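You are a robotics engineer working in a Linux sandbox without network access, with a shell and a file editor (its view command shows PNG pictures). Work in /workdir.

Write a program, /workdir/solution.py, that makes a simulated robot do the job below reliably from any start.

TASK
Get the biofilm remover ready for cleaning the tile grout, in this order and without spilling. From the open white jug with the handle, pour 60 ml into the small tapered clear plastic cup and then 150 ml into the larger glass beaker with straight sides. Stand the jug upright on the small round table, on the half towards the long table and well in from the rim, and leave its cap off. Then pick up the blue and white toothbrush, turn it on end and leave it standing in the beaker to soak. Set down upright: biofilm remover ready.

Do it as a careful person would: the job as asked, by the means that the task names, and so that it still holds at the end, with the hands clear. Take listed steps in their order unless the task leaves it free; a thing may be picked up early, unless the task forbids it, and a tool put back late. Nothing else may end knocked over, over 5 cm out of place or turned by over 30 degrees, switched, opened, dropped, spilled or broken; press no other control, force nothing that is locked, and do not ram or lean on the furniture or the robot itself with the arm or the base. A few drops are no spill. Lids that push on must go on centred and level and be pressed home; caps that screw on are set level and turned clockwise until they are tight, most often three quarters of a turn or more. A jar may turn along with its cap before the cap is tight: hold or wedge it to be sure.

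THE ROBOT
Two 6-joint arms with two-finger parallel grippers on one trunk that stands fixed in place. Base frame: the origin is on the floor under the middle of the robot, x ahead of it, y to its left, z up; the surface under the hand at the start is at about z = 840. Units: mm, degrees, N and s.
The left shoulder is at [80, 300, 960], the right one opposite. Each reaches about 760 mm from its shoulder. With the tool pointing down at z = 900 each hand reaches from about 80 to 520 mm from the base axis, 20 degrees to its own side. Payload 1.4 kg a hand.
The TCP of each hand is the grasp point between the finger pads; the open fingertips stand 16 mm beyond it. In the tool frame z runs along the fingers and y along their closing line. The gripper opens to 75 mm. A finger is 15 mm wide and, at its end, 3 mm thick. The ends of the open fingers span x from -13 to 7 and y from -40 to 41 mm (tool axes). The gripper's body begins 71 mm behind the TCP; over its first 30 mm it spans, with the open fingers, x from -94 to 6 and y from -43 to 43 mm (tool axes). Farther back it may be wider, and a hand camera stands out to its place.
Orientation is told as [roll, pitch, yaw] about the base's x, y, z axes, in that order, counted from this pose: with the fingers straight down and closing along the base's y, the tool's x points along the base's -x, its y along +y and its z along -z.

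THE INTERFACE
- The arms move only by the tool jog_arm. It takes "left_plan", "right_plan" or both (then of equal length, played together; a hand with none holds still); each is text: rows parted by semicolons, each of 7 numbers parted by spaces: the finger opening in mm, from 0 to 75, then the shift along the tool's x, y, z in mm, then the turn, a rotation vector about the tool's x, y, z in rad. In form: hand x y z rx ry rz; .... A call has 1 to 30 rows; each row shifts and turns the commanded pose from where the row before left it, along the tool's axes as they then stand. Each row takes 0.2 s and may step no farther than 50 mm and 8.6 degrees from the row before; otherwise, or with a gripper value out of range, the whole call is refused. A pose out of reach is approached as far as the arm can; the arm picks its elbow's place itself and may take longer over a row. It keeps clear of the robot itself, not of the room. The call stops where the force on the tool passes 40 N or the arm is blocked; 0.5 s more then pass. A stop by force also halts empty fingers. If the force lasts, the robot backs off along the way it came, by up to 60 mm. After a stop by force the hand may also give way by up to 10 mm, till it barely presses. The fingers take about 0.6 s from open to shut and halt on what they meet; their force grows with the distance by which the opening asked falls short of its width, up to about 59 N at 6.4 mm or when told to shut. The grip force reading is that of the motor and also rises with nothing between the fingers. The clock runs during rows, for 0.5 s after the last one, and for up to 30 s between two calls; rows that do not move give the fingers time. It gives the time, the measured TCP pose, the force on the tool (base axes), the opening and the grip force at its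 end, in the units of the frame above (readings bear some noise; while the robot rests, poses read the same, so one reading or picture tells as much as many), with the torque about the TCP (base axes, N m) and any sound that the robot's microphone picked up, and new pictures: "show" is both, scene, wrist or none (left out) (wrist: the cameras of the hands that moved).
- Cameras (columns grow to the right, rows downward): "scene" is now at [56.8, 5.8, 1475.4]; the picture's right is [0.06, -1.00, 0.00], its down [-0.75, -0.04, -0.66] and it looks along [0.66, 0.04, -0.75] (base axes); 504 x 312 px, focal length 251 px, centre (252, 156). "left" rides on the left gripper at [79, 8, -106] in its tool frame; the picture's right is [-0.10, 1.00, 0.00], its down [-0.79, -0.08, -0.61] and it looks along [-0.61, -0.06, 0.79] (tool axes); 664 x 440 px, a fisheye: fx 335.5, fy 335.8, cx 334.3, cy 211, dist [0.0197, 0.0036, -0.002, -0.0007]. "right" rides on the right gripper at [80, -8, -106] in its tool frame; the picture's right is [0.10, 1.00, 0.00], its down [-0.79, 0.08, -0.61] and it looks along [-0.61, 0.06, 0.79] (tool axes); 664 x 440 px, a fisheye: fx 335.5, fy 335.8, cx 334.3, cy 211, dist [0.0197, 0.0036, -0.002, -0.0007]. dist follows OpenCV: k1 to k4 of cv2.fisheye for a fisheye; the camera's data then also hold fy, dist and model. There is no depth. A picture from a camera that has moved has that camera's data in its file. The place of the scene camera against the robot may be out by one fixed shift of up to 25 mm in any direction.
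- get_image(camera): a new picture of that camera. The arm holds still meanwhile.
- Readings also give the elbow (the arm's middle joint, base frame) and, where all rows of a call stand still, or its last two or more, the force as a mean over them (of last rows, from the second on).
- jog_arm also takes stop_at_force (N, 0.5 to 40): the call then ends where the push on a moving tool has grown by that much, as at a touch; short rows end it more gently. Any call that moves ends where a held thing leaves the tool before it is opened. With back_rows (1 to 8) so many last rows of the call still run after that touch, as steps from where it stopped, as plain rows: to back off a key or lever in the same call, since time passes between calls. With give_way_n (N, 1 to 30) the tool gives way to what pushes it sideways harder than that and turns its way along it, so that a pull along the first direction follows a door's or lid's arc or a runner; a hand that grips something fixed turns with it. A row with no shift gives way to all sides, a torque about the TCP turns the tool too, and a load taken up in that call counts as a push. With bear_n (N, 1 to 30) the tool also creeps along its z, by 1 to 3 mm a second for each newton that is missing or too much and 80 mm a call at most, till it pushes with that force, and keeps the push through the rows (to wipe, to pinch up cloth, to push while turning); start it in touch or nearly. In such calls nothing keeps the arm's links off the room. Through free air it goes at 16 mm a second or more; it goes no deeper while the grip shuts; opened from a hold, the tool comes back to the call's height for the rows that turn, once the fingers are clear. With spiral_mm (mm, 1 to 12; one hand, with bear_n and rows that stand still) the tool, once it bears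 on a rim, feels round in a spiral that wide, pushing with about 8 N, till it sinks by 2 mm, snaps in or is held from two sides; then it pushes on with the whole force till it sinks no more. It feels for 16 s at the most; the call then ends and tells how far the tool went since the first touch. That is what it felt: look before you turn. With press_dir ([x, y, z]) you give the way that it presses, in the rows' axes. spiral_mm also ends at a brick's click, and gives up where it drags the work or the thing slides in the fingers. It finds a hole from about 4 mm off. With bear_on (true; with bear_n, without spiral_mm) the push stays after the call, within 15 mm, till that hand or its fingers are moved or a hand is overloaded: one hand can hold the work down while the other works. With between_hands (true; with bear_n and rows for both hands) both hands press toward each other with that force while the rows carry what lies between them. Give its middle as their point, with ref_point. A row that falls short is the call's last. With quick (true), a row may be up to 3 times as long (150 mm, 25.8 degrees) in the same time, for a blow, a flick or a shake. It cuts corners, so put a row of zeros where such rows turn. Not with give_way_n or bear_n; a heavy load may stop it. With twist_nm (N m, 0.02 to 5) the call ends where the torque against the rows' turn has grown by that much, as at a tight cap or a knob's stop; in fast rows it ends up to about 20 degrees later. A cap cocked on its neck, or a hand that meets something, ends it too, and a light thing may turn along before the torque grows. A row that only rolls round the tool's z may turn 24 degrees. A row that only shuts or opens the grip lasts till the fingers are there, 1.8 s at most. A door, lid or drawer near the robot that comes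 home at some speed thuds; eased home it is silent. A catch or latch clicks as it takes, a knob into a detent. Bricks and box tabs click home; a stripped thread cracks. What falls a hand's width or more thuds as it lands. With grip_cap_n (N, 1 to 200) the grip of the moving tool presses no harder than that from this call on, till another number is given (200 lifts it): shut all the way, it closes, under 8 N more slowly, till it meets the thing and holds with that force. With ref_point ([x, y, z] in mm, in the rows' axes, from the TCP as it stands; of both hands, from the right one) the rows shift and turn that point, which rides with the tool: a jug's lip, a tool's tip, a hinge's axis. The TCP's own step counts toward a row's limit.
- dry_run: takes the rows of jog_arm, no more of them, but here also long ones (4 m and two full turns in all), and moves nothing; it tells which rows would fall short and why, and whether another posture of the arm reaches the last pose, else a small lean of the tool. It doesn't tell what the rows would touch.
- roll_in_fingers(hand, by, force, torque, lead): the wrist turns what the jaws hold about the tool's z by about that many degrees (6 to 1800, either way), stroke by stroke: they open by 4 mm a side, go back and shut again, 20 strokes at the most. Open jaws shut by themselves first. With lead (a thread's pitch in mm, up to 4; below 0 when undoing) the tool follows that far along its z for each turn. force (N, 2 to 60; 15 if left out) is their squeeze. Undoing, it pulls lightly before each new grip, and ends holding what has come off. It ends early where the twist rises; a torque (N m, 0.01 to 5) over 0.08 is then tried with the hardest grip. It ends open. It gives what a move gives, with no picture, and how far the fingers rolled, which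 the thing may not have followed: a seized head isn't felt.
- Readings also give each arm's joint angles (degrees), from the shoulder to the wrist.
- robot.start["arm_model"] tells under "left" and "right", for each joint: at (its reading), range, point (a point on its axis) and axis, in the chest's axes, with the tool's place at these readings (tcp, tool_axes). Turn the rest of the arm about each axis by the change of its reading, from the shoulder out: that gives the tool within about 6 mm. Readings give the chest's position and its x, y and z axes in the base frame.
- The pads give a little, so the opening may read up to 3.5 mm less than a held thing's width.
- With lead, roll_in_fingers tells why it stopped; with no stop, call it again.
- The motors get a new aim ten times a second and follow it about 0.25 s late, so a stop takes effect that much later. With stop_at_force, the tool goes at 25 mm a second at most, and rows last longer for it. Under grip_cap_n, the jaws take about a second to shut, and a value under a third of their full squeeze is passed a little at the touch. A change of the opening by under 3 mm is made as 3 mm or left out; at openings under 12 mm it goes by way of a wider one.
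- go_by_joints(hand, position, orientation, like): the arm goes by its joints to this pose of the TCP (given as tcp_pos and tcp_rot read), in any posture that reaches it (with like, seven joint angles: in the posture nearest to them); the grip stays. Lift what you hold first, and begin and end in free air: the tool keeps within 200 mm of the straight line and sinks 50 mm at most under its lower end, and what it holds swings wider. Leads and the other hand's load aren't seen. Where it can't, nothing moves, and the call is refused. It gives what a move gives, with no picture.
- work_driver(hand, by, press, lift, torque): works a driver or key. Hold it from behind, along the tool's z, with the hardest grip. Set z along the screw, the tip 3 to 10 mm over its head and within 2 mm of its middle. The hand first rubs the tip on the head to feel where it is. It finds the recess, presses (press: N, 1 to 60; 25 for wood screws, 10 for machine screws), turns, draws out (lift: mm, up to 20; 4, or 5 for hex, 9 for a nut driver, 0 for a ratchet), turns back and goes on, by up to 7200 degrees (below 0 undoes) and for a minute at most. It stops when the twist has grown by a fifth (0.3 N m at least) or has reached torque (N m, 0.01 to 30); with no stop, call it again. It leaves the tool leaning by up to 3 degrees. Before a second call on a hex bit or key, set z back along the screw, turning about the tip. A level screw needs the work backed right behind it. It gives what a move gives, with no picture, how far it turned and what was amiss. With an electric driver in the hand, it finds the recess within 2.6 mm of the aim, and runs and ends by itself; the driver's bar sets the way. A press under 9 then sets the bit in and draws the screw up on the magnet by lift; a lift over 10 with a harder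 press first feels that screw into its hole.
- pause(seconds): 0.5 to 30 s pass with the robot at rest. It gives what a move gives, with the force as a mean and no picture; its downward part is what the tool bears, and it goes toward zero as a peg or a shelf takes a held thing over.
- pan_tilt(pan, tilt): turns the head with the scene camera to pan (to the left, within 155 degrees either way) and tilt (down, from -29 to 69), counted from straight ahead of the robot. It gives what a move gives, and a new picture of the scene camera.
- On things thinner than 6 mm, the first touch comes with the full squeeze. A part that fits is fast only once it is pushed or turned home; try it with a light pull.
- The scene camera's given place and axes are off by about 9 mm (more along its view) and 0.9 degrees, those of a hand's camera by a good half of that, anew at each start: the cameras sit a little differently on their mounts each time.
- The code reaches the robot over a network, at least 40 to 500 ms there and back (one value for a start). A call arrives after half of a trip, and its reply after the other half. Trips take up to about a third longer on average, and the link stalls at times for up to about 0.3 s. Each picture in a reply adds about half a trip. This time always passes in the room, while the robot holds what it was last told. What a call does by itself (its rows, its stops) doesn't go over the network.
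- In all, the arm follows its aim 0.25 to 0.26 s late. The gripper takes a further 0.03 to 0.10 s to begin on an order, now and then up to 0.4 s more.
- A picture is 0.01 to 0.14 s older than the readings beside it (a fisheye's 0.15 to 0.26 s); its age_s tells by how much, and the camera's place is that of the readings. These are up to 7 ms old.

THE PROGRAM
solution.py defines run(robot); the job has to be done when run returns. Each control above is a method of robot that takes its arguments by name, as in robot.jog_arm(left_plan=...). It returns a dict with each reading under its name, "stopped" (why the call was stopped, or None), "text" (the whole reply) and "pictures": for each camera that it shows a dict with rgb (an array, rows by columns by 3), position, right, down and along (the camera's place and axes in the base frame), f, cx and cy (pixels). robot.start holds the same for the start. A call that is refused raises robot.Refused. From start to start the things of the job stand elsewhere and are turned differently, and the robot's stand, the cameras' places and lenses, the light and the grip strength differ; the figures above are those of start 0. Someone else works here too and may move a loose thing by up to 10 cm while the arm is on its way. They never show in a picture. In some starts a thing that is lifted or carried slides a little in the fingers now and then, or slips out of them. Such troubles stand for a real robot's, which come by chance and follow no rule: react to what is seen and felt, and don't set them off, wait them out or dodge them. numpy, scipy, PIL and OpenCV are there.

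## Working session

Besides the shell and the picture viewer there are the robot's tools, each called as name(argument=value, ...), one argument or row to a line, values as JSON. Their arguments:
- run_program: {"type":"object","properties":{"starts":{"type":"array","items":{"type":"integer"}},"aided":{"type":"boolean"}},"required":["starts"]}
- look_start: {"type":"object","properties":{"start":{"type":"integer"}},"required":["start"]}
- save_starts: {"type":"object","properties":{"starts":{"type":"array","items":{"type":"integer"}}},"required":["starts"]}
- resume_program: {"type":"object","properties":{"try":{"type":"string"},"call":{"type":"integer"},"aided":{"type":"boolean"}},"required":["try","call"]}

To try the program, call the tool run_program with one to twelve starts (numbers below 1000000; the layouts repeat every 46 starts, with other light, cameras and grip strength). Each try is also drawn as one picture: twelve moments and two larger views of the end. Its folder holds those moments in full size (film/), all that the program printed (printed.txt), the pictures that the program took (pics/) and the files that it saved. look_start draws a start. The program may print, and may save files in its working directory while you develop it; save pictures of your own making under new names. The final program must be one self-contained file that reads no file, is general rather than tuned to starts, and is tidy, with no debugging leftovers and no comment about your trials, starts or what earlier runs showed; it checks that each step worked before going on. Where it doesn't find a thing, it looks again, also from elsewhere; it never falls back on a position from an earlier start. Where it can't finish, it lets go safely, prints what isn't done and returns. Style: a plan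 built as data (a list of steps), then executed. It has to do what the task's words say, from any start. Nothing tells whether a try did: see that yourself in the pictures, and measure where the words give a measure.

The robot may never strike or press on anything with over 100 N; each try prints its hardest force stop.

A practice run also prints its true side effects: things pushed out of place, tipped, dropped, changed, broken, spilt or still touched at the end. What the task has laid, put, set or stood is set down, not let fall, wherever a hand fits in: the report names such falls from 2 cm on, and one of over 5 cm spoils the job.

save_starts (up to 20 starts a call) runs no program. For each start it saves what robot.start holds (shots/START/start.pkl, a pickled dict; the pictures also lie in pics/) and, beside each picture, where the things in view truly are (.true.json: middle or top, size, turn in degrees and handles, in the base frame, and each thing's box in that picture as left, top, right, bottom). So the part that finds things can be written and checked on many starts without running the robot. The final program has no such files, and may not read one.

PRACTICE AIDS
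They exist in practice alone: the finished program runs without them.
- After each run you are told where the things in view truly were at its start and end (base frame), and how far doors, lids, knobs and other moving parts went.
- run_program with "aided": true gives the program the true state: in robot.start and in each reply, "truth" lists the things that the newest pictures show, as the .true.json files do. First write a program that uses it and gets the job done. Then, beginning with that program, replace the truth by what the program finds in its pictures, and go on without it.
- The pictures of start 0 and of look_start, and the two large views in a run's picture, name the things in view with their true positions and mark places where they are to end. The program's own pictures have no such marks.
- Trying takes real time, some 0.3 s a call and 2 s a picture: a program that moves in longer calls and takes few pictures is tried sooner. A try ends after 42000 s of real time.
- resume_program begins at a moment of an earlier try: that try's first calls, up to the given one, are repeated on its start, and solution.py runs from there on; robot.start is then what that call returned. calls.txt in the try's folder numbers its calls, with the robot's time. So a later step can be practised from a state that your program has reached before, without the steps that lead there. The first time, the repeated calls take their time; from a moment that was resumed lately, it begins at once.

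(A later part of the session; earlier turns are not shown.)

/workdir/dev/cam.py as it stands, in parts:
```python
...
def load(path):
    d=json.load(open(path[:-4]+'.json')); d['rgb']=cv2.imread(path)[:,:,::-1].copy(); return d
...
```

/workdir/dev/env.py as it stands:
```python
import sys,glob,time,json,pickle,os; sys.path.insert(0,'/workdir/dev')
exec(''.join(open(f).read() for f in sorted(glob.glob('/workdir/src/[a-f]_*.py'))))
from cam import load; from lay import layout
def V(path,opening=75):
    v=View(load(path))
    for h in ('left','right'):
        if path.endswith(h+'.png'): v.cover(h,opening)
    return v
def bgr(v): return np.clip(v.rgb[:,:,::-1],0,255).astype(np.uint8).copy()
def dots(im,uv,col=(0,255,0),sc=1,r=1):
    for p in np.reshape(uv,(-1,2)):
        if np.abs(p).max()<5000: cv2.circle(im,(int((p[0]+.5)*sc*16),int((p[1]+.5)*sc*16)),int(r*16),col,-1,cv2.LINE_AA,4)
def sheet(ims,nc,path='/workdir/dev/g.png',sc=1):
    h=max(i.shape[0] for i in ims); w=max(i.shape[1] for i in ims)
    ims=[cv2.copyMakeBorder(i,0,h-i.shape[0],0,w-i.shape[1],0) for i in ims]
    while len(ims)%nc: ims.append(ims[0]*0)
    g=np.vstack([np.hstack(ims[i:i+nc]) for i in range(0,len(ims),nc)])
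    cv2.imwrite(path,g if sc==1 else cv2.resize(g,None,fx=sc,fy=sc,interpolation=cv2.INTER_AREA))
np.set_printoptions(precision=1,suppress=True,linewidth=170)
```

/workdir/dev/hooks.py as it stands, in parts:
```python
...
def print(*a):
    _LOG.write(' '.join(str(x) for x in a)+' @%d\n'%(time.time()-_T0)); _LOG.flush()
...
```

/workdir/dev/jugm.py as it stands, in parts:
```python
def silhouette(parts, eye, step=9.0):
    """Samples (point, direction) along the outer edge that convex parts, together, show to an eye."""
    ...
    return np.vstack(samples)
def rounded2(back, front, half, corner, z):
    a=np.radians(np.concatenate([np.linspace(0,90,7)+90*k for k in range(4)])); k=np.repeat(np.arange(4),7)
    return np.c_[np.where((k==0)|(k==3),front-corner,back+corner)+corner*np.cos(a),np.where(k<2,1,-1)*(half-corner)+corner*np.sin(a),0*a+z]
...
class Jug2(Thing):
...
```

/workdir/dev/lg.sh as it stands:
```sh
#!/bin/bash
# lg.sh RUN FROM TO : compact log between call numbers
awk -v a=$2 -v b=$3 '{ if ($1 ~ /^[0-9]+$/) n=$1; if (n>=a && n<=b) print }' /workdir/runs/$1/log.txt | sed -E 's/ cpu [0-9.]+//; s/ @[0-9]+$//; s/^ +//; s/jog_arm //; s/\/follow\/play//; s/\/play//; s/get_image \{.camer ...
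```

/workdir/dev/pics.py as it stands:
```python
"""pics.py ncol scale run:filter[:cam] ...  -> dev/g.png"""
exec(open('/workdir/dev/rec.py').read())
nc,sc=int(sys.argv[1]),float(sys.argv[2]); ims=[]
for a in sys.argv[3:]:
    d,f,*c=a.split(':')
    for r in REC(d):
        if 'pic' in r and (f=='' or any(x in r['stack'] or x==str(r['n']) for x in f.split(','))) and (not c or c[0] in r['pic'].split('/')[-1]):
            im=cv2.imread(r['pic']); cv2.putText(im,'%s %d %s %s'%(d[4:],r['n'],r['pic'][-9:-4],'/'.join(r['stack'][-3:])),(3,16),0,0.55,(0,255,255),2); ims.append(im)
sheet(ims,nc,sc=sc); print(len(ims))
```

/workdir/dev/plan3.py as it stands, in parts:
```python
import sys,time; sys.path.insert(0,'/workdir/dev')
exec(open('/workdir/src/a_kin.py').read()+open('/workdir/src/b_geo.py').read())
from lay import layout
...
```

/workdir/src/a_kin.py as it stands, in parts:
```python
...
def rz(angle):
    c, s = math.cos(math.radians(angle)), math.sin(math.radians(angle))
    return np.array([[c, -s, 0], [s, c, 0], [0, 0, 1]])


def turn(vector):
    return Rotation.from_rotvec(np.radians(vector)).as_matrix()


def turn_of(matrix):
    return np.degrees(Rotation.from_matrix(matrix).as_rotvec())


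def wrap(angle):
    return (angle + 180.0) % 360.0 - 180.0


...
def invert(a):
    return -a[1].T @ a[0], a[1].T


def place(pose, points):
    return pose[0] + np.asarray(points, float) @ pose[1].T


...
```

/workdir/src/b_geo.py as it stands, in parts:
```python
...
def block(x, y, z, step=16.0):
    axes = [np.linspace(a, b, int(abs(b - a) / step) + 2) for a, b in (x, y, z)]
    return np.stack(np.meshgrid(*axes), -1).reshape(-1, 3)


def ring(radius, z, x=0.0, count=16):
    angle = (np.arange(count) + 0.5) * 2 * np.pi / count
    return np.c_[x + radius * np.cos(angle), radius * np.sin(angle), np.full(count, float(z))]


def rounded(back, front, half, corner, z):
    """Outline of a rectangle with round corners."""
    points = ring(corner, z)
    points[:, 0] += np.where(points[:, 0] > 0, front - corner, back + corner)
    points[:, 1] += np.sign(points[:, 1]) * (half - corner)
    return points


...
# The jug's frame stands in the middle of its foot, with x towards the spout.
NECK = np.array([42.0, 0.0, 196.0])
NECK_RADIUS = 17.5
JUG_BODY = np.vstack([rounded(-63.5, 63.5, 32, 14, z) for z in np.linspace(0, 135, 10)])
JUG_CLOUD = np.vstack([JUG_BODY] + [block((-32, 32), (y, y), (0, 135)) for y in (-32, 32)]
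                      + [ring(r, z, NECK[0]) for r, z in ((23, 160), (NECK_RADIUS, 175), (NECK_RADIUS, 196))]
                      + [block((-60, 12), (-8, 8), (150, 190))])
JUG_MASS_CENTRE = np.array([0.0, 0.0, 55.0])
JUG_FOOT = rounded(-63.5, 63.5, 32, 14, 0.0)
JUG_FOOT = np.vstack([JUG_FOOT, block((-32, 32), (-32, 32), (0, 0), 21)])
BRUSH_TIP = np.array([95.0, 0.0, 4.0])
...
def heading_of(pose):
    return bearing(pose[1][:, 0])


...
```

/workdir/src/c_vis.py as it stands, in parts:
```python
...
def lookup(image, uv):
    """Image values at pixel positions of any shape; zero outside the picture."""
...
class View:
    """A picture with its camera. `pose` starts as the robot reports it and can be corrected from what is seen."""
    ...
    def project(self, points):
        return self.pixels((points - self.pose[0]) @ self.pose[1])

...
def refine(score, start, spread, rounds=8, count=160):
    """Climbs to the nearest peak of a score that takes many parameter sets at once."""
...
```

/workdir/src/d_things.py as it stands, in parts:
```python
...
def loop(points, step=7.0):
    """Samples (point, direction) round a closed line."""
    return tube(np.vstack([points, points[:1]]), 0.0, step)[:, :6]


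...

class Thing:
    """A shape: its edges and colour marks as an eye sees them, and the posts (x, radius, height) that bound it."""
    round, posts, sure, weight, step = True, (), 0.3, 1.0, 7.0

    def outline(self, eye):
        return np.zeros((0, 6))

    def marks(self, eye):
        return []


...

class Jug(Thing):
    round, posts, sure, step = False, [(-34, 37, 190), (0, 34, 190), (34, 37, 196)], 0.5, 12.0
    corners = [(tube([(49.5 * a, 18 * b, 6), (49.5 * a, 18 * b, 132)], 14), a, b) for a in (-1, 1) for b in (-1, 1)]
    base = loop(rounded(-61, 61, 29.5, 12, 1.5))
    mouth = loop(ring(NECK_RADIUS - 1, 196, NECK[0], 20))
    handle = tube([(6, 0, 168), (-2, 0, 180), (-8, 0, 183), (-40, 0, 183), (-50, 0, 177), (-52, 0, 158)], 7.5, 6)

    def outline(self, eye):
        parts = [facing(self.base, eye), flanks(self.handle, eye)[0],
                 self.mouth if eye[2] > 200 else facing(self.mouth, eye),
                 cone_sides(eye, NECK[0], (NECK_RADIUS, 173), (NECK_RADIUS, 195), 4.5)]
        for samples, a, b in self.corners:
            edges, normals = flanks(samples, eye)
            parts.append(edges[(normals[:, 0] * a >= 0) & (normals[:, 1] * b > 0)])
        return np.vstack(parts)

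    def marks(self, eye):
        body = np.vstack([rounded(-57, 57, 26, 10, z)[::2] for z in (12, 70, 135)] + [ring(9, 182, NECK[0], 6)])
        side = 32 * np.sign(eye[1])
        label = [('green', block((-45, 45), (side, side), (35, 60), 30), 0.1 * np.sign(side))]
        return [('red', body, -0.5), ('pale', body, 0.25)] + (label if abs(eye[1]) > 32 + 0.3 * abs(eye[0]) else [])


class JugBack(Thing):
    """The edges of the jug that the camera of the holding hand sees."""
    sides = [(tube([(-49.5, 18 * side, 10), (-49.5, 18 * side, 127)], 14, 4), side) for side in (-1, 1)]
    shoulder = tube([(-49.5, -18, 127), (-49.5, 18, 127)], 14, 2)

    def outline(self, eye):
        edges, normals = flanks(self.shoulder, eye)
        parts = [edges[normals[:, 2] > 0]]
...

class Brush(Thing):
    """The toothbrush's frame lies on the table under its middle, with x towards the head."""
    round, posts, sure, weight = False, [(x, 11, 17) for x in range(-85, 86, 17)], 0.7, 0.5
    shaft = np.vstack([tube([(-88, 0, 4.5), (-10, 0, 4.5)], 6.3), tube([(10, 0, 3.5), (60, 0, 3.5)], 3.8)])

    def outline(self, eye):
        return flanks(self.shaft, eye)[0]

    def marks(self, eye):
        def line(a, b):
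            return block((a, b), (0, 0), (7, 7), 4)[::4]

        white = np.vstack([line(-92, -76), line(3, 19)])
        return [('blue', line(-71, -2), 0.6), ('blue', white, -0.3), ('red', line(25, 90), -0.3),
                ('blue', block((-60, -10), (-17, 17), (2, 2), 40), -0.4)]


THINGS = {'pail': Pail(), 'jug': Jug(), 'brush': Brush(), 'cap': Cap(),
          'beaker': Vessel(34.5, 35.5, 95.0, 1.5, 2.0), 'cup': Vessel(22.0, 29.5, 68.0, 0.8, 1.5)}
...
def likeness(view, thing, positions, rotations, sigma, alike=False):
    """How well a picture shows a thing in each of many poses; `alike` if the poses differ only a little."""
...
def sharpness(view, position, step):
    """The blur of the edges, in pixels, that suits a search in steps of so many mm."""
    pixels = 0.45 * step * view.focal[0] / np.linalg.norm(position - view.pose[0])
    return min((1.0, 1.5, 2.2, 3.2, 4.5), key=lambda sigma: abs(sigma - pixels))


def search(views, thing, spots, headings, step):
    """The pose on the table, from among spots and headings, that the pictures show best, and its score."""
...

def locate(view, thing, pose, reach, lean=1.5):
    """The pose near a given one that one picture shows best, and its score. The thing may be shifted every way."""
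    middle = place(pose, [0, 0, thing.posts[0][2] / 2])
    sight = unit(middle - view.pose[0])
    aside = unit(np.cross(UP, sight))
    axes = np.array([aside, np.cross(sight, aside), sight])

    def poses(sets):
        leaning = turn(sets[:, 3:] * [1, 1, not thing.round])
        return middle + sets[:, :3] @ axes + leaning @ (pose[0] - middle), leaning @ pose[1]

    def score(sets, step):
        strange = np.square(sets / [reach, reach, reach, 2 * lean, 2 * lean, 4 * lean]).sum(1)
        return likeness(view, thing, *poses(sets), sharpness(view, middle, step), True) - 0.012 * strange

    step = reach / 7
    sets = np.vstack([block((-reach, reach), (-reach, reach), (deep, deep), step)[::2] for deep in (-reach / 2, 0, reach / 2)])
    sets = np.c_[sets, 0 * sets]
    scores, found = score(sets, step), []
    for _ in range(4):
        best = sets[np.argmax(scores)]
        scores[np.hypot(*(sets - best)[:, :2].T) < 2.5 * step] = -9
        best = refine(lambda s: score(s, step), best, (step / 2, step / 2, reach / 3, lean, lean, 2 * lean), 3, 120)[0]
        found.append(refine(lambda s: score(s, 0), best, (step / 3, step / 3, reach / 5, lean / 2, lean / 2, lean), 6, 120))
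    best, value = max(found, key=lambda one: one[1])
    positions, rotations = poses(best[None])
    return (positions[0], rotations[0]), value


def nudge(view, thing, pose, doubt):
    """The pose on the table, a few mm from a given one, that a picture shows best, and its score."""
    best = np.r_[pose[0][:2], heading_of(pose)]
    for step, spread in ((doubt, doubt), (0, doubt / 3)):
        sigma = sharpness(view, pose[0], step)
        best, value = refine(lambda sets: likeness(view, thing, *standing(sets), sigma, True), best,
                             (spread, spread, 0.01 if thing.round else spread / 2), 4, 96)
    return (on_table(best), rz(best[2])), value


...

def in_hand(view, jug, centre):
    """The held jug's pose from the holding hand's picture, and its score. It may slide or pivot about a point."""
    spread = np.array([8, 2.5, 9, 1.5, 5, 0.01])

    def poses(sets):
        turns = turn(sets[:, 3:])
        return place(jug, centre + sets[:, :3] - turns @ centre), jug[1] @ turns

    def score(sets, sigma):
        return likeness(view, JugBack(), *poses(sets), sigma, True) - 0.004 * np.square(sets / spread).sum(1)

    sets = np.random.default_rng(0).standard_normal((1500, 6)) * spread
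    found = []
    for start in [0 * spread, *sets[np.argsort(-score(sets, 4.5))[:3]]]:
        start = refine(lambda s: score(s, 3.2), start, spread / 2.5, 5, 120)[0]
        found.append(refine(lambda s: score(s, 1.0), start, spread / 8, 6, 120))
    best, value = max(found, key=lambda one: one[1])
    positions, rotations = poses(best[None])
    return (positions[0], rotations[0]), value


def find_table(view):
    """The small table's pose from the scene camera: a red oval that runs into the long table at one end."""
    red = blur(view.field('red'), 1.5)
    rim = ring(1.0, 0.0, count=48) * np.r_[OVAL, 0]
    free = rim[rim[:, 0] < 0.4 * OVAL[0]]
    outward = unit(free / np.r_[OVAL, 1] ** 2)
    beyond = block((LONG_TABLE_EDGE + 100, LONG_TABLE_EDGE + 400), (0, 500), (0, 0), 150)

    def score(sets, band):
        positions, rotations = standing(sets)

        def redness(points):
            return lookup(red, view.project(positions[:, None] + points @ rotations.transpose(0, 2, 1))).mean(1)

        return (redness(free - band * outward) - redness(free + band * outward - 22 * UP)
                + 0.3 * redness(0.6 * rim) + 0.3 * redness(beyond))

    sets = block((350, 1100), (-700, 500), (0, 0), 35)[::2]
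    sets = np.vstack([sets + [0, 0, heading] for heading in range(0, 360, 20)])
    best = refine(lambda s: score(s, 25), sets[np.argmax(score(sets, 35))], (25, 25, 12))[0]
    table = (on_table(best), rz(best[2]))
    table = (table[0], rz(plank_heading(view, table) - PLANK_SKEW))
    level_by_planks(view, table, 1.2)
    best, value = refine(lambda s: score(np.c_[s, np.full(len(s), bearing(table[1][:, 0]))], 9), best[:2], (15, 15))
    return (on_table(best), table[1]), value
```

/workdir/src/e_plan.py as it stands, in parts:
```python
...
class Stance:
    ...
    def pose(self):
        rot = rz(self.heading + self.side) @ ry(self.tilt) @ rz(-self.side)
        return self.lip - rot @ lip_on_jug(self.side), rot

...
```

View /workdir/dev/g.png

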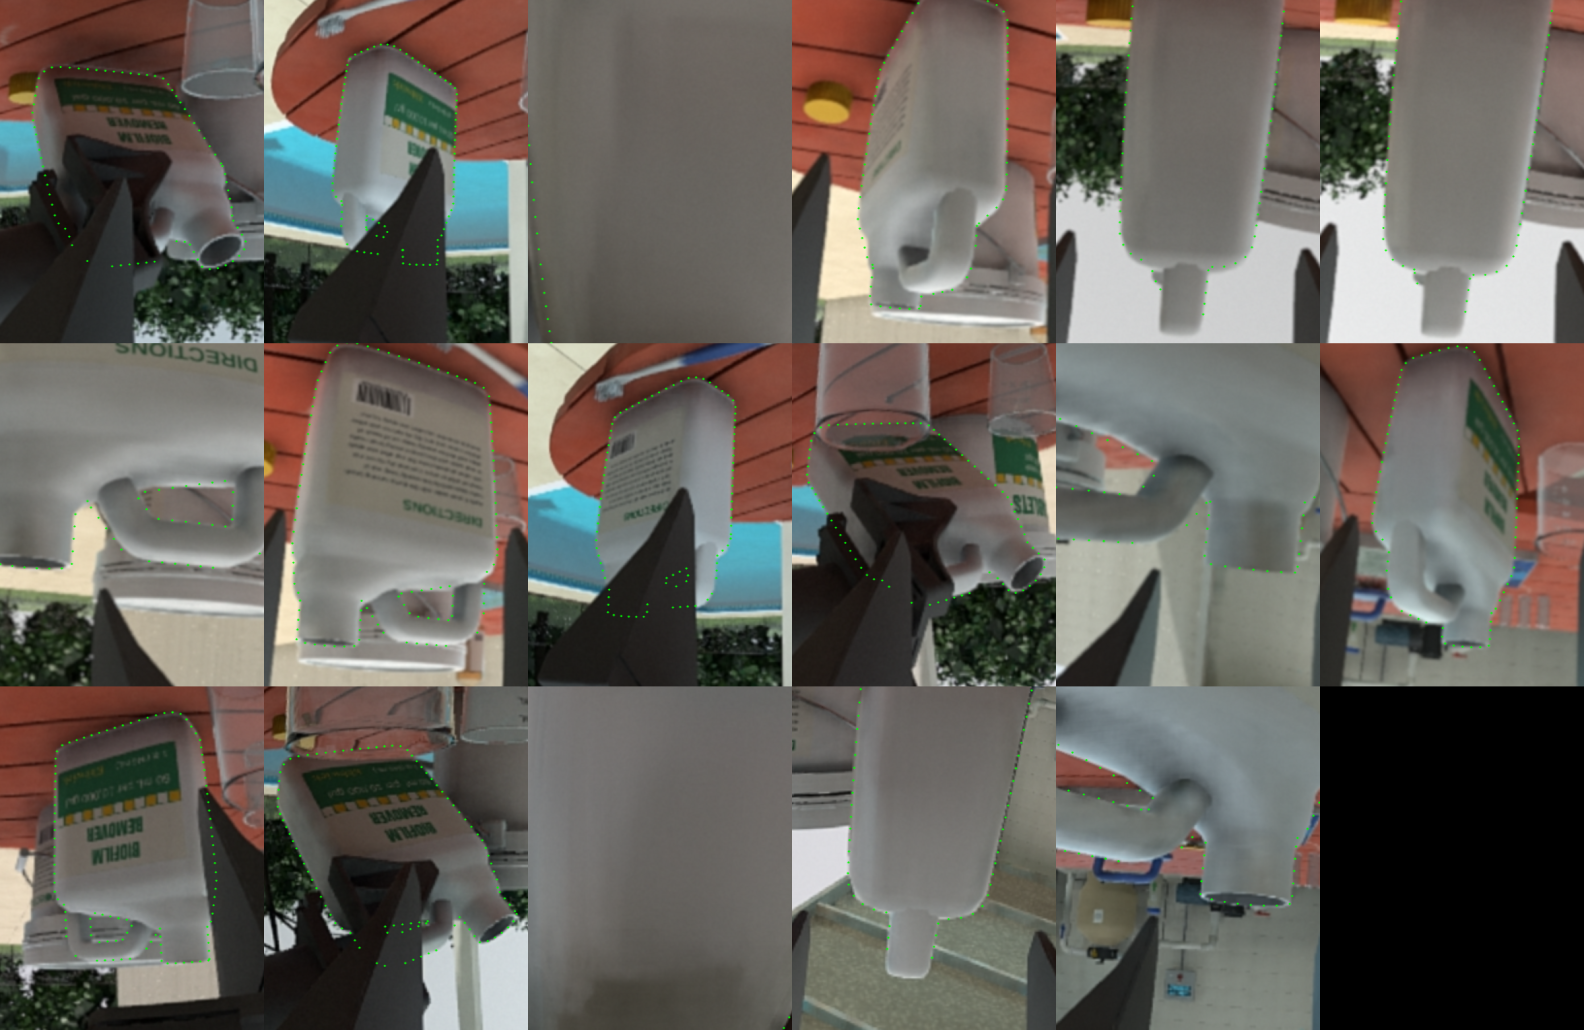

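```bash
cd /workdir; cat > /tmp/t.py <<'E'
exec(open('/workdir/dev/rec.py').read()); exec(open('/workdir/dev/jugm.py').read())
D=pickle.load(open('/tmp/jugdata.pkl','rb')); J=Jug2(pickle.load(open('/tmp/jugp.pkl','rb'))); ims=[]; seen=[]
for x in D:
    v=View.__new__(View); v.__dict__.update(x['v']); e=place(invert(x['T']),v.pose[0])
    if x['kind'][:3] in('far','lip') and e[1]>0.6*np.linalg.norm(e) and seen.count((x['d'],x['kind']))<1:
        seen.append((x['d'],x['kind'])); v.rgb=v.rgb.astype(np.float32); p,val=locate(v,J,x['T'],18,1.5)
        X,Z=np.meshgrid(np.arange(70,-70,-.4),np.arange(130,0,-.4)); im=lookup(v.rgb,v.project(place(p,np.dstack([X,0*X+31.8,Z]))))[...,::-1].astype(np.uint8).copy()
        for xx in range(-70,71,10):
            for z in range(0,131,10): cv2.circle(im,(int((70-xx)/.4),int((130-z)/.4)),1 if xx%50 or z%50 else 3,(0,0,255),-1)
        ims.append(im)
sheet(ims[:8],4)
E
python3 /tmp/t.py
```

```text
(no output)
```

View /workdir/dev/g.png

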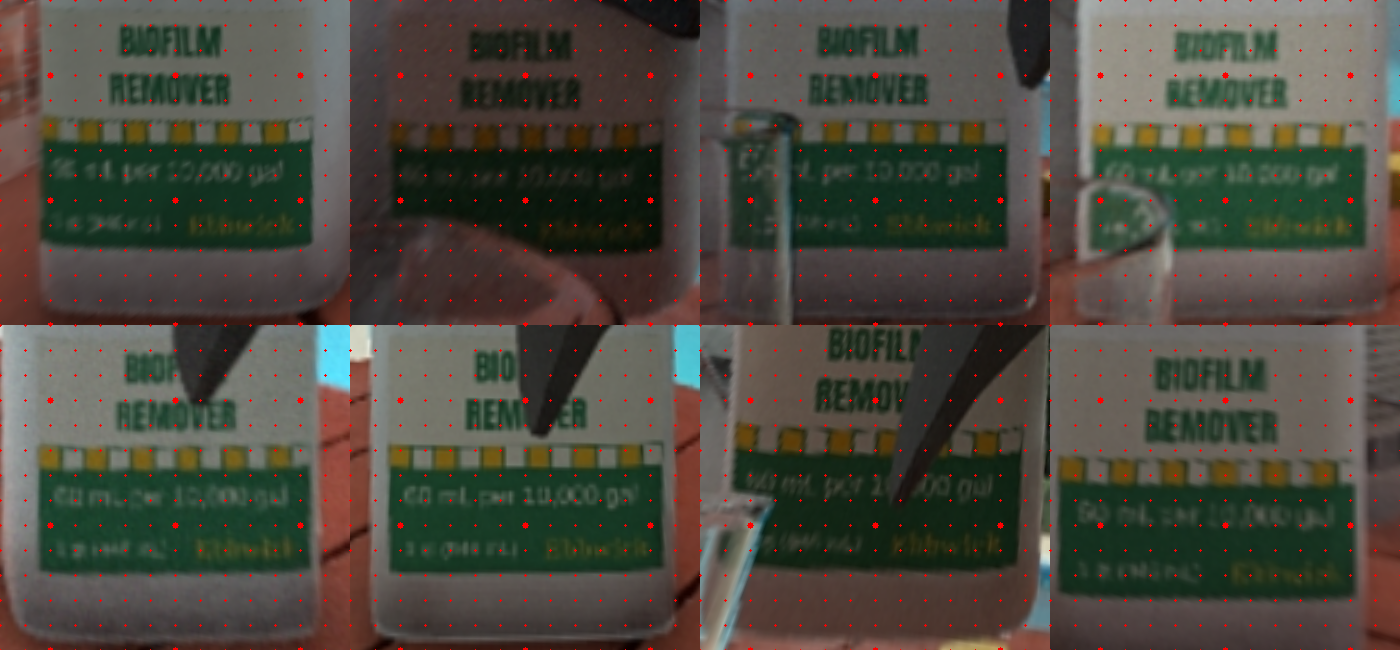

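```bash
cd /workdir; python3 - <<'E'
p='src/b_geo.py'; s=open(p).read()
s=s.replace('''def rounded(back, front, half, corner, z):
    """Outline of a rectangle with round corners."""
    points = ring(corner, z)
    points[:, 0] += np.where(points[:, 0] > 0, front - corner, back + corner)
    points[:, 1] += np.sign(points[:, 1]) * (half - corner)
    return points
''','''def rounded(inset, z, count=16):
    """The jug's section, a rectangle with round corners, so far inside its full size."""
    corner = 15.0 - inset / 2
    points = ring(corner, z, count=count)
    return points + np.sign(points) * [63.5 - inset - corner, 31.7 - inset - corner, 0]
''')
s=s.replace("NECK = np.array([42.0, 0.0, 196.0])\nNECK_RADIUS = 17.5","NECK = np.array([39.4, 0.0, 196.0])\nNECK_RADIUS = 17.9")
s=s.replace("rounded(-63.5, 63.5, 32, 14, z)","rounded(0, z)")
s=s.replace('''JUG_FOOT = rounded(-63.5, 63.5, 32, 14, 0.0)
JUG_FOOT = np.vstack([JUG_FOOT, block((-32, 32), (-32, 32), (0, 0), 21)])''','''JUG_FOOT = JUG_CLOUD[JUG_CLOUD[:, 2] == 0]''')
open(p,'w').write(s)

p='src/d_things.py'; s=open(p).read()
m=open('dev/jugm.py').read(); sil=m[:m.index("def rounded2")]
s=s.replace("class Thing:",sil+"\n\nclass Thing:")
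old=s[s.index("class Jug(Thing):"):s.index("class Brush(Thing):")]
new='''class Jug(Thing):
    round, posts, sure, step = False, [(-34, 37, 190), (0, 34, 190), (34, 37, 196)], 0.55, 12.0
    mouth = loop(ring(NECK_RADIUS - 1.5, NECK[2], NECK[0], 20))
    label = loop(np.array([(-54, 31.2, 31), (54, 31.2, 31), (54, 31.2, 73), (-54, 31.2, 73)]), 12)
    solid = np.vstack([rounded(6, z)[::2] for z in (12, 70, 135)] + [ring(9, 182, NECK[0], 6)])

    def __init__(self):
        profile = ((6.3, 0), (1.8, 1.8), (0, 6.3), (0, 132.5), (0.8, 137.3), (3.1, 141.6), (6.7, 144.7), (11, 146.4))
        body = np.vstack([rounded(inset, z, 32) for inset, z in profile] + [ring(21.6, 166.7, NECK[0], 24)])
        neck = np.vstack([ring(NECK_RADIUS, z, NECK[0], 32) for z in (164, NECK[2])])
        joint = np.vstack([ring(radius, side * y) for radius, y in ((7.1, 8.6), (4.6, 10.6)) for side in (-1, 1)])
        handle = [(-54.3, 0, 140), (-53.3, 0, 175), (-44.7, 0, 183.4), (-5, 0, 183.4), (10, 0, 165)]
        self.parts = [body, neck] + [np.vstack([joint[:, [0, 2, 1]] + end for end in ends])
                                     for ends in zip(handle, handle[1:])]

    def outline(self, eye):
        parts = [silhouette(self.parts, eye)]
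        if eye[2] - NECK[2] > 0.12 * np.linalg.norm(eye):
            parts.append(self.mouth)
        if eye[1] - 32 > 0.25 * np.linalg.norm(eye):
            parts.append(self.label)
        return np.vstack(parts)

    def marks(self, eye):
        side = 32 * np.sign(eye[1])
        label = [('green', block((-45, 45), (side, side), (38, 64), 30), 0.1 * np.sign(side))]
        return [('red', self.solid, -0.5), ('pale', self.solid, 0.25)] + label * int(abs(eye[1]) > 32 + 0.3 * abs(eye[0]))


'''
s=s.replace(old,new)
s=s.replace('''THINGS = {''','''class Glimpse(Thing):
    """As much of a thing as a picture would show, were the thing at a pose; `share` is how much that is."""

    def __init__(self, view, thing, pose):
        eye = place(invert(pose), view.pose[0])
        outline = thing.outline(eye)
        shown = lookup(view.open, view.project(place(pose, outline[:, :3]))) > 0.9
        self.shown, self.share = outline[shown], shown.mean()
        self.colours = thing.marks(eye) if thing.coloured else []

    def outline(self, eye):
        return self.shown

    def marks(self, eye):
        return self.colours


THINGS = {''')
s=s.replace("round, posts, sure, weight, step = True, (), 0.3, 1.0, 7.0","round, coloured, posts, sure, weight, step = True, False, (), 0.3, 1.0, 7.0")
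s=s.replace("    round, posts, sure, weight = False, [(x, 11, 17)","    round, coloured, posts, sure, weight = False, True, [(x, 11, 17)")
old=s[s.index("def locate("):s.index("def nudge(")]
new='''def locate(view, thing, pose, point, doubt, lean):
    """The pose near a given one that one picture shows best, and its score.

    A point of the thing may be off by `doubt` along the thing's axes, and the thing turned about it by `lean`.
    """
    spread, glimpse = np.r_[np.broadcast_to(doubt, 3), np.broadcast_to(lean, 3)], Glimpse(view, thing, pose)
    if len(glimpse.shown) < 12:
        return pose, 0.0

    def poses(sets):
        turns = turn(sets[:, 3:])
        return place(pose, point + sets[:, :3] - turns @ point), pose[1] @ turns

    def score(sets, step):
        sigma = sharpness(view, place(pose, point), step)
        return likeness(view, glimpse, *poses(sets), sigma, True) - 0.006 * np.square(sets / spread).sum(1)

    step, found = spread[:3].max() / 2, []
    sets = np.random.default_rng(0).standard_normal((2500, 6)) * spread * [1.3, 1.3, 1.3, 0.7, 0.7, 0.7]
    scores = score(sets, step)
    for _ in range(5):
        best = sets[np.argmax(scores)]
        scores[np.linalg.norm((sets - best)[:, :3], axis=1) < 1.5 * step] = -9
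        best = refine(lambda s: score(s, step), best, spread / 2.5, 4, 120)[0]
        found.append(refine(lambda s: score(s, 0), best, spread / 6, 7, 120))
    best = max(found, key=lambda one: one[1])[0]
    glimpse = Glimpse(view, thing, [part[0] for part in poses(best[None])])
    best, value = refine(lambda s: score(s, 0), best, spread / 10, 6, 120)
    return tuple(part[0] for part in poses(best[None])), value


'''
s=s.replace(old,new)
old=s[s.index("def in_hand("):s.index("def find_table(")]
s=s.replace(old,'')
open(p,'w').write(s)
E
cat > dev/t_eval.py <<'E'
exec(open('/workdir/dev/rec.py').read())
import collections
D=pickle.load(open('/tmp/jugdata.pkl','rb')); J=THINGS['jug']; cnt=collections.Counter(); rng=np.random.default_rng(1)
for x in D:
    if not x['kind'].startswith(sys.argv[1]): continue
    cnt[x['d'],x['kind']]+=1
    if cnt[x['d'],x['kind']]>int(sys.argv[2]): continue
    v=View.__new__(View); v.__dict__.update(x['v']); v.rgb=v.rgb.astype(np.float32); T=x['T']; t0=time.time(); e=place(invert(T),v.pose[0])
    if x['kind'][0]=='f':
        T0=(T[0]+np.r_[rng.normal(0,8,2),0],T[1]@rz(rng.normal(0,8))); spots=T0[0]+block((-60,60),(-60,60),(0,0),12)[::2]
        p,val=search([v],J,spots,heading_of(T0)+np.arange(-48,49,12),12); q,val2=nudge(v,J,T,5)
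        print(x['d'][4:],x['n'],x['kind'],'eye',e.round(),'search',(p[0]-T[0])[:2],'%.1f %.2f'%(wrap(heading_of(p)-heading_of(T)),val),'| nudge',(q[0]-T[0])[:2],'%.1f %.2f'%(wrap(heading_of(q)-heading_of(T)),val2),'%.1fs'%(time.time()-t0))
    else:
        pt,doubt,lean={'closeG':([-63.5,0,115],8,(1.5,1.5,3)),'closeT':(NECK,8,(1.5,1.5,3)),'hand':([-18,0,115],(7,3,8),(1.5,4,.5)),'lip':(NECK,10,2.5)}[x['kind']]
        p,val=locate(v,J,T,np.array(pt),doubt,lean); print(x['d'][4:],x['n'],x['kind'],'eye',e.round(),'moved',place(invert(T),place(p,pt))-pt,turn_of(T[1].T@p[1]),'%.2f %.1fs'%(val,time.time()-t0))
E
python3 dev/t_eval.py farh 6 > /tmp/a.txt & python3 dev/t_eval.py close 7 > /tmp/b.txt; wait; cat /tmp/a.txt /tmp/b.txt
```

```text
start2 12 farh eye [207. 171. 227.] search [ 3.9 -1.8] -0.9 0.94 | nudge [ 3.4 -1.9] -1.2 0.94 0.4s
start2 24 farh eye [-155.  225.  225.] search [1.  0.5] -0.9 0.99 | nudge [1.  0.4] -1.0 0.99 0.4s
start2 37 farh eye [-259.   76.  229.] search [ 6.4 -3.3] -1.3 0.90 | nudge [ 6.3 -3.3] -1.1 0.90 0.4s
start2 50 farh eye [-284.   70.  252.] search [-13.8 -23.5] -0.1 0.91 | nudge [-14.  -23.6] -0.2 0.91 0.4s
start2 63 farh eye [-267.   60.  253.] search [ -3.5 -18.5] -0.6 0.91 | nudge [ -3.6 -18.5] -0.5 0.91 0.4s
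start2 152 farh eye [-261.   -5.  228.] search [ 8.  -4.9] -2.3 1.01 | nudge [ 7.7 -5. ] -2.4 1.01 0.4s
start8 12 farh eye [  88. -250.  224.] search [-4.6 13.2] 0.4 0.68 | nudge [-5.  13.4] 0.6 0.69 0.4s
start8 26 farh eye [-169. -173.  231.] search [-15.3  23.8] 0.6 0.78 | nudge [-7.  23.3] 2.6 0.67 0.4s
start8 38 farh eye [-239.   14.  222.] search [-4.9 12.4] 1.3 0.98 | nudge [-5.  12.4] 1.2 0.98 0.4s
start8 44 farh eye [-274.   18.  220.] search [-8.6  5.5] 0.9 0.92 | nudge [-8.8  5.7] 1.3 0.93 0.4s
start8 54 farh eye [-268.   -4.  220.] search [-7.  4.] 0.6 0.93 | nudge [-7.  4.] 0.6 0.93 0.4s
start8 59 farh eye [-279.   24.  219.] search [-9.1  6.1] 0.7 0.95 | nudge [-9.3  6.1] 0.8 0.95 0.4s
start12 12 farh eye [-288.    5.  225.] search [ 1.7 -0.5] 0.4 0.89 | nudge [ 1.4 -0.8] 0.3 0.90 0.4s
start12 19 farh eye [-271.  -19.  227.] search [ 2.5 -0.9] 0.1 0.96 | nudge [ 2.5 -0.8] 0.3 0.97 0.4s
start12 26 farh eye [-270.   -4.  224.] search [ 0.4 -1.1] 0.7 0.93 | nudge [ 0.6 -1.2] 0.5 0.93 0.4s
start12 33 farh eye [-270.  -22.  226.] search [ 1.  -0.5] 0.3 0.95 | nudge [ 0.9 -0.5] 0.5 0.96 0.4s
start12 87 farh eye [-267.   41.  227.] search [-2.  -2.2] -0.1 0.93 | nudge [-2.  -2.2] -0.1 0.93 0.4s
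start12 97 farh eye [-325.   84.  254.] search [-0.7 -2.2] -0.1 0.52 | nudge [-0.7 -2.2] -0.0 0.52 0.3s
start19 12 farh eye [-285.    5.  227.] search [ 5.6 -1.4] -1.3 0.94 | nudge [ 5.8 -1.5] -1.5 0.94 0.3s
start19 103 farh eye [-264.    1.  245.] search [-9.8 -1.4] -1.4 0.91 | nudge [-9.6 -1.2] -1.4 0.91 0.3s
start19 105 farh eye [-423. -146.  199.] search [11.6 -0.1] 0.4 0.23 | nudge [10.9  0. ] -0.5 0.23 0.3s
start19 107 farh eye [-347.  -62.  251.] search [ 5.1 -8. ] 3.6 0.04 | nudge [ 5.3 -8. ] 3.2 0.04 0.3s
start19 109 farh eye [-511. -184.  246.] search [ 7.  -7.8] -0.4 0.56 | nudge [ 6.9 -7.8] -0.3 0.56 0.4s
start19 121 farh eye [-162.  117.  117.] search [3.2 1.8] -1.2 0.54 | nudge [3.2 1.8] -1.1 0.54 0.4s
start26 12 farh eye [-202.  194.  231.] search [5.2 1.2] 0.4 0.98 | nudge [5.2 1.2] 0.3 0.98 0.4s
start26 24 farh eye [-258.  125.  248.] search [8.8 0.9] -0.5 0.97 | nudge [8.7 0.8] -0.5 0.97 0.4s
start26 36 farh eye [-256.   68.  236.] search [11.1 -0. ] -1.1 0.93 | nudge [11.1  0. ] -1.1 0.93 0.3s
start26 42 farh eye [-262.   69.  229.] search [13.5  7.6] 0.9 0.98 | nudge [ 5.1 -0.7] -1.0 0.97 0.3s
start26 48 farh eye [-261.   68.  229.] search [12.7  7.2] 0.4 0.98 | nudge [ 4.8 -0.6] -1.1 0.98 0.3s
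start26 54 farh eye [-261.   68.  230.] search [13.   7.3] 0.7 0.98 | nudge [ 5.1 -0.5] -0.9 0.97 0.3s
start31 12 farh eye [ 103. -242.  224.] search [19.4 -3. ] -0.3 0.77 | nudge [ 4.4 -3.7] 0.1 0.78 0.3s
start31 25 farh eye [-257.  -82.  225.] search [ 2.2 -2.4] -0.2 1.04 | nudge [ 2.  -2.4] -0.2 1.04 0.3s
start31 41 farh eye [-244. -112.  234.] search [-9.3  5.7] 0.3 0.99 | nudge [-9.3  5.6] 0.3 0.99 0.3s
start31 67 farh eye [-248.  -91.  244.] search [-8.6  7.5] -0.3 0.96 | nudge [-8.6  7.5] -0.3 0.96 0.3s
start31 72 farh eye [-254.  -92.  223.] search [ 4.1 -4.1] -0.1 1.06 | nudge [ 4.2 -4.1] -0.2 1.06 0.3s
start31 77 farh eye [-253.  -91.  222.] search [ 4.  -4.2] -0.3 1.05 | nudge [ 3.9 -4.2] -0.3 1.05 0.3s
start2 15 closeT eye [120. 162. 183.] moved [-3.8  5.4 -6.5] [-1.1 -0.3 -1.2] 0.58 0.2s
start2 27 closeT eye [-75. 130. 213.] moved [-3.2 -1.2 -7.8] [ 0.3 -0.7 -0.1] 0.59 0.2s
start2 40 closeG eye [-228.   -2.   44.] moved [ 0.6 -4.5 -7.1] [ 0.3  0.3 -0.1] 0.74 0.1s
start2 42 closeG eye [-183.   -6.   47.] moved [ 0.9 -4.6 -5. ] [0.3 1.4 0.1] 0.78 0.1s
start2 53 closeG eye [-227.    0.   43.] moved [ 1.1 -4.3 -7. ] [ 1.3  1.3 -0.8] 0.71 0.1s
start2 55 closeG eye [-186.   -2.   42.] moved [ 1.3 -4.  -5. ] [ 0.8  1.2 -1.3] 0.76 0.1s
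start2 67 closeG eye [-227.   -1.   42.] moved [ 0.1 -4.7 -7.6] [ 0.8  0.5 -0.3] 0.69 0.1s
start2 70 closeG eye [-183.   -4.   38.] moved [ 1.2 -4.  -4.4] [ 0.8  1.9 -1.1] 0.78 0.2s
start8 16 closeT eye [  77. -182.  222.] moved [-2.2 -2.3  8.8] [-1.   1.1  1.4] 0.45 0.2s
start8 30 closeT eye [-112. -104.  193.] moved [-12.6  -9.3   5.2] [0.4 1.9 0.6] 0.48 0.2s
start8 42 closeG eye [-228.    9.   54.] moved [-24.5   7.8  22. ] [-1.  -0.1  0.4] 0.63 0.2s
start8 57 closeG eye [-234.   13.   54.] moved [-23.9   7.7  21.4] [-0.2 -1.1  0.5] 0.67 0.2s
start8 72 closeG eye [-233.   13.   54.] moved [-24.4   7.9  21.1] [-0.3 -0.4  1. ] 0.70 0.2s
start8 77 closeG eye [-225.   36.   53.] moved [-22.3   3.7  18.9] [ 0.1 -0.5  2.2] 0.67 0.2s
start8 82 closeG eye [-235.    2.   53.] moved [-25.5   5.8  21.2] [-3.   0.5  0.8] 0.62 0.2s
start8 87 closeG eye [-232.   24.   54.] moved [-20.4   5.1  24.5] [0.6 0.3 1.2] 0.64 0.2s
start8 92 closeG eye [-233.   44.   53.] moved [-18.4   2.9  23.5] [-0.6 -1.2 -0.2] 0.58 0.2s
start12 17 closeG eye [-238.  -26.   58.] moved [17.1 -0.  -0.1] [ 0.4  1.5 -1.3] 0.57 0.2s
start12 24 closeG eye [-237.  -12.   58.] moved [ 7.9 -3.7 -4.3] [-0.4  1.6 -0.6] 0.49 0.2s
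start12 31 closeG eye [-238.  -27.   57.] moved [13.9 -0.4 -1.6] [ 0.4  0.8 -1. ] 0.55 0.2s
start12 37 closeG eye [-241.   -3.   56.] moved [ 2.2 -3.7 -8.5] [-0.4  0.1 -0.1] 0.71 0.2s
start12 39 closeG eye [-217.   -8.   48.] moved [ 3.1 -3.8 -7.4] [-0.  -0.3 -0.8] 0.66 0.2s
start12 110 closeG eye [-228.  -20.   57.] moved [ 5.2 -1.8 -1.2] [ 0.4  1.6 -0.6] 0.73 0.2s
start12 113 closeG eye [-199.  -18.   63.] moved [ 3.3 -2.6 -1.4] [-0.   1.2  1.8] 0.79 0.1s
start19 15 closeG eye [-220.   -5.   44.] moved [ 6.5  0.4 -1. ] [1.7 1.3 0.1] 0.66 0.1s
start19 19 closeG eye [-188.   -5.   40.] moved [ 5.7  2.  -0.9] [ 1.7  1.4 -2.4] 0.67 0.1s
start26 16 closeT eye [-48. 144. 183.] moved [ 1. -2. -2.] [ 1.3 -1.2  2.3] 0.53 0.2s
start26 28 closeT eye [-73. 127. 185.] moved [ 0.6 -2.4 -2.2] [ 1.7 -1.1  1.4] 0.57 0.1s
start26 40 closeT eye [-110.   81.  186.] moved [ 3.6 -3.3 -1.4] [-1.8 -1.2 -0.3] 0.50 0.1s
start26 46 closeT eye [-111.   81.  187.] moved [ 3.9 -2.  -2. ] [ 0.9 -0.6  1.3] 0.54 0.1s
start26 52 closeT eye [-112.   81.  186.] moved [ 4.1 -3.  -1.3] [-1.3 -1.2  0.5] 0.50 0.1s
start26 57 closeT eye [-112.   82.  185.] moved [ 3.1 -2.9 -1.7] [ 1.3 -1.2  0.7] 0.58 0.1s
start26 63 closeT eye [-112.   82.  184.] moved [ 2.7 -3.9 -1.6] [ 2.1 -1.6  0.5] 0.61 0.1s
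start26 103 closeG eye [-212.  -10.   42.] moved [3.3 2.3 3.2] [-0.1  1.3 -0.6] 0.86 0.1s
start26 105 closeG eye [-193.   -4.   50.] moved [1.9 1.4 2.1] [-0.2  0.6  0.8] 0.80 0.1s
start31 15 closeT eye [  22. -169.  214.] moved [ 4.2  6.1 -7.3] [-0.8  0.1  1.7] 0.61 0.2s
start31 30 closeG eye [-238.  -14.   56.] moved [ 8.2 -2.8 -0.4] [ 0.2  1.3 -0.2] 0.82 0.1s
start31 33 closeG eye [-195.  -13.   60.] moved [11.6 -3.1  0.8] [-0.5 -0.3 -1. ] 0.68 0.1s
start31 46 closeG eye [-236.  -20.   54.] moved [ 6.9 -4.2 -0.3] [0.  0.6 1.1] 0.84 0.1s
start31 49 closeG eye [-207.  -17.   59.] moved [13.5 -4.   3. ] [-0.6  0.1  0.6] 0.66 0.1s
start31 70 closeG eye [-240.  -10.   59.] moved [ 5.5 -2.7 -2.7] [ 0.3  0.5 -0.8] 0.85 0.1s
start31 75 closeG eye [-237.  -11.   58.] moved [ 6.6 -2.3 -1.4] [-0.   0.8 -0.6] 0.81 0.1s
start31 81 closeG eye [-237.  -11.   57.] moved [ 6.7 -2.4 -1.5] [-0.   0.7 -0.4] 0.80 0.1s
```

```bash
cd /workdir; python3 dev/t_eval.py hand 6 > /tmp/a.txt & python3 dev/t_eval.py lip 7 > /tmp/b.txt; wait; cat /tmp/a.txt /tmp/b.txt
```

```text
start2 75 hand eye [-125.   -6.   52.] moved [-1.7 -1.8 -8.3] [1.  1.4 0.2] 0.72 0.2s
start12 43 hand eye [-136.   -4.   44.] moved [ 0.8 -3.5  1.8] [-0.3  0.1  0.2] 0.84 0.2s
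start12 262 hand eye [-117.  -18.   75.] moved [-3.8 -3.3 -2.8] [-3.3  1.7 -0.1] 0.87 0.2s
start19 24 hand eye [-120.   -6.   61.] moved [ 3.8  3.6 -2.9] [ 1.5  0.6 -0. ] 0.75 0.2s
start26 108 hand eye [-125.   -6.   57.] moved [ 0.7 -0.8  0.4] [ 0.8  0.6 -0.4] 0.75 0.2s
start31 37 hand eye [-120.  -19.   69.] moved [5.  0.4 0.4] [ 0.4 -0.4  0. ] 0.71 0.2s
start31 53 hand eye [-124.  -11.   73.] moved [ 6.3 -2.4 -0. ] [ 0.2  0.4 -0.1] 0.76 0.2s
start31 90 hand eye [-119.  -21.   63.] moved [ 6.3 -0.7  0.3] [-1.  1. -0.] 0.86 0.2s
start31 141 hand eye [-119.  -23.   66.] moved [ 6.7  0.4 -1.4] [-1.4  1.  -0.2] 0.86 0.2s
start31 212 hand eye [-120.  -19.   73.] moved [ 3.5 -2.2 -2. ] [-1.4  1.4 -0.2] 0.87 0.2s
start2 94 lip eye [-146.  250.  287.] moved [4.5 0.6 0.2] [-0.6 -0.4 -1.3] 0.48 0.4s
start2 97 lip eye [-149.  241.  295.] moved [ 6.7 -2.2 -3.8] [ 0.7  0.5 -0.9] 0.47 0.3s
start2 100 lip eye [-148.  227.  308.] moved [ 5.6 -0.  -0.1] [-0.7 -0.4 -1.1] 0.49 0.3s
start2 122 lip eye [ 21. 233. 324.] moved [ 4.2 -3.7  5.2] [ 3.  -1.   0.8] 0.54 0.2s
start2 125 lip eye [ 25. 192. 342.] moved [ 6.3  0.4 12.4] [ 2.7 -1.7 -0.7] 0.47 0.3s
start2 128 lip eye [ 21. 181. 354.] moved [ 9.1 -2.  11.3] [ 3.2 -1.3 -0.2] 0.52 0.3s
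start12 60 lip eye [-154.  171.  414.] moved [ 14.3 -25.5  19.3] [-1.  -1.3 -2.6] 0.52 0.3s
start19 41 lip eye [-157.  241.  298.] moved [ 6.3 -3.   4.7] [-0.5 -0.7 -0.8] 0.58 0.2s
start19 44 lip eye [-183.  230.  309.] moved [0.6 3.5 9. ] [-0.8  0.2 -0.8] 0.50 0.2s
start19 47 lip eye [-187.  183.  355.] moved [ 6.8 -5.3  5.6] [-0.3  0.1  2.9] 0.46 0.2s
start19 71 lip eye [-66. 230. 277.] moved [-6.1  1.8  6.9] [-0.4  0.3 -0.6] 0.62 0.1s
start19 74 lip eye [-60. 236. 281.] moved [-0.8  0.9  9.2] [ 0.8  1.1 -1. ] 0.58 0.1s
start19 77 lip eye [-67. 208. 348.] moved [-7.8  8.5 22.1] [ 0.7  0.  -0.8] 0.52 0.2s
start26 127 lip eye [-185.  215.  351.] moved [-0.2  6.7  8.8] [ 0.2 -1.3  0.5] 0.62 0.2s
start26 130 lip eye [-182.  193.  349.] moved [6.7 0.3 4.1] [ 0.7 -0.1 -0.2] 0.58 0.2s
start26 133 lip eye [-188.  162.  375.] moved [12.7 -4.4 -0.5] [ 1.6  0.7 -1. ] 0.58 0.2s
start26 157 lip eye [ 86. 219. 322.] moved [9.5 1.6 9.1] [ 2.3 -1.6  1.4] 0.53 0.1s
start26 160 lip eye [ 76. 214. 323.] moved [ 9.9 -1.2  9.2] [ 3.3 -0.6  1. ] 0.49 0.1s
start26 163 lip eye [ 70. 191. 356.] moved [ 9.3 -6.1 11.2] [ 5.5 -0.9  0.6] 0.45 0.2s
start31 231 lip eye [-101.  232.  378.] moved [ 2.  -5.   3.5] [-1.  -1.  -0.8] 0.68 0.2s
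start31 234 lip eye [-121.  215.  343.] moved [-2.6 -0.1  9.2] [ 0.2 -1.1 -0.5] 0.61 0.2s
start31 237 lip eye [-127.  204.  360.] moved [-3.8  0.6  9.2] [-0.1 -1.  -0.6] 0.60 0.2s
start31 261 lip eye [-29. 262. 226.] moved [-0.3 -9.8 -1. ] [-0.8 -1.1 -0.2] 0.60 0.1s
start31 264 lip eye [-44. 269. 258.] moved [-5.6 -6.4  1.5] [-0.5 -1.7 -0.1] 0.49 0.1s
start31 267 lip eye [-40. 242. 308.] moved [-4.3  2.5  7.6] [-0.2 -1.6  2.1] 0.50 0.2s
```

```bash
cd /workdir; python3 dev/pics.py 4 0.6 025_start2:sight_lip:left 025_start19:sight_lip:left 025_start26:sight_lip:left; dev/lg.sh 025_start31 25 66 | grep -v "nudge \(pail\|brush\|cap\|beak\)\|planks\|search jug\|settle"
```

```text
18
25 IMG right see/look_at/look/picture
. match [5.7 1.7 0. ] 2.41
. nudge jug 0.75 moved [6.1 -4.3] err [6.8 -0.8] 1
. nudge cup 0.37 moved [-0.7 -1.1] err [5.4 -2.6] 
. nudge jug 0.75 moved [2.5 -1.8] err [2.3 -3.8] 1
. find jug True err [2.3 -3.8] 1
26 t=60.5 right travel [422.2, -97.4, 976.6] w 74.9 
27 t=61.8 right shift [433.8, -105.0, 963.6] w 74.9 
30 IMG right grasp_jug/g/close_look/picture
. locate jug 0.58 moved [15.9 -11. 15.6] turn [-0.1 -1.8 -0.1]
. close_look True offset [-12.3 10.6 -14.7]
31 t=66.3 right shift [468.6, -129.8, 962.1] w 74.9 
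33 IMG right grasp_jug/g/close_look/picture
. locate jug 0.54 moved [-3.5 4.6 -2.4] turn [2.5 1.7 -0.5]
. close_look True offset [-12.6 10.7 -15.2]
35 t=71.1 right shift [530.1, -173.0, 970.8] w 74.9 
36 t=72.7 right grasp_jug/grip [533.6, -167.4, 973.2] w 63.8 
37 IMG right take_jug/grasp_jug/see_load/picture
. in_hand 0.33 moved [-7.9 3.8 4.8] turn [-0.9 2.2 -0. ]
38 t=75.1 right leave_jug/grip [533.1, -169.4, 972.2] w 74.9 
39 t=77.3 right leave_jug [444.2, -119.6, 991.7] w 74.9 
40 t=79.8 right travel [408.4, -135.4, 1031.8] w 74.9 
41 IMG right see/look_at/look/picture
. match [9.5 -10.7 0. ] 3.30
. nudge jug 0.79 moved [-2.9 -2.1] err [-0.7 -5. ] 2
. nudge cup 0.46 moved [-2.5 -1.7] err [-1.4 -6.9] 
. nudge jug 0.79 moved [-1.3 -0.9] err [2.3 -4.9] 2
. find jug True err [2.3 -4.9] 2
42 t=84.0 right travel [428.0, -90.9, 978.2] w 74.9 
43 t=85.2 right shift [439.7, -97.0, 958.3] w 74.9 
46 IMG right grasp_jug/g/close_look/picture
. locate jug 0.60 moved [2.9 -3.1 8.7] turn [0.5 -0.7 -2. ]
. close_look True offset [-2.8 2.3 -9.4]
47 t=89.4 right shift [464.8, -118.0, 963.9] w 74.9 
49 IMG right grasp_jug/g/close_look/picture
. locate jug 0.55 moved [7.6 -6.6 9.6] turn [0.9 0.1 -0.5]
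. close_look True offset [-10.9 10.4 -19.7]
51 t=94.1 right shift [529.0, -173.4, 973.9] w 74.9 
52 t=95.8 right grasp_jug/grip [531.4, -170.0, 976.3] w 60.4 
53 IMG right take_jug/grasp_jug/see_load/picture
. in_hand 0.41 moved [-3.4 -2.5 2.9] turn [0.8 5.6 0. ]
54 t=98.2 go_by_joints right _move2/move/jump [539.1, -174.5, 1053.3] w 0.0 STOPPED stopped (right hand): the held thing left the tool; the commanded 
## DROPPED
55 t=100.1 pause right attempt/let_go/wait [539.1, -174.6, 1053.4] w 0.0 
56 t=101.9 right let_go/grip [539.1, -174.5, 1053.4] w 74.9 
57 t=104.0 right let_go [460.8, -110.3, 1068.8] w 74.9 
58 t=105.0 left travel [304.4, 374.9, 1035.7] w 74.9 
59 t=110.5 right travel [262.9, -531.8, 1048.8] w 74.9 
60 t=111.9 pan_tilt right _att2/attempt/survey [262.7, -531.6, 1048.5] w 74.9 
. find_table [687.3 -200.8 840. ] 45 0.88
. search pail 0.71 err [22.4 -12.2] 
. find pail True err [22.4 -12.2] 
. find jug True err [5.8 -9.3] -1
. search brush 1.37 err [8.3 -9. ] -1
. find brush True err [8.3 -9. ] -1
. search cap 0.56 err [-1. -8.6] 
. find cap True err [-1. -8.6] 
61 t=118.5 left travel [538.7, 108.4, 1031.1] w 74.9 
62 IMG left survey/look_at/look/picture
. match [3.7 1. 0. ] 1.72
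63 t=121.5 left travel [471.2, -7.6, 1006.4] w 74.9 
64 IMG left survey/look_at/look/picture
. match [-2.1 -4.9 0. ] 1.75
65 t=126.4 left travel [307.9, 378.1, 1035.6] w 74.9 
. match [-0.7 0. 0. ] 2.48
. search beaker 0.47 err [6.4 -7.7] 
. find beaker True err [6.4 -7.7] 
. search cup 0.46 err [6.3 -11.1] 
. find cup True err [6.3 -11.1] 
66 t=132.2 right travel [416.6, -148.0, 1044.0] w 74.9 
```

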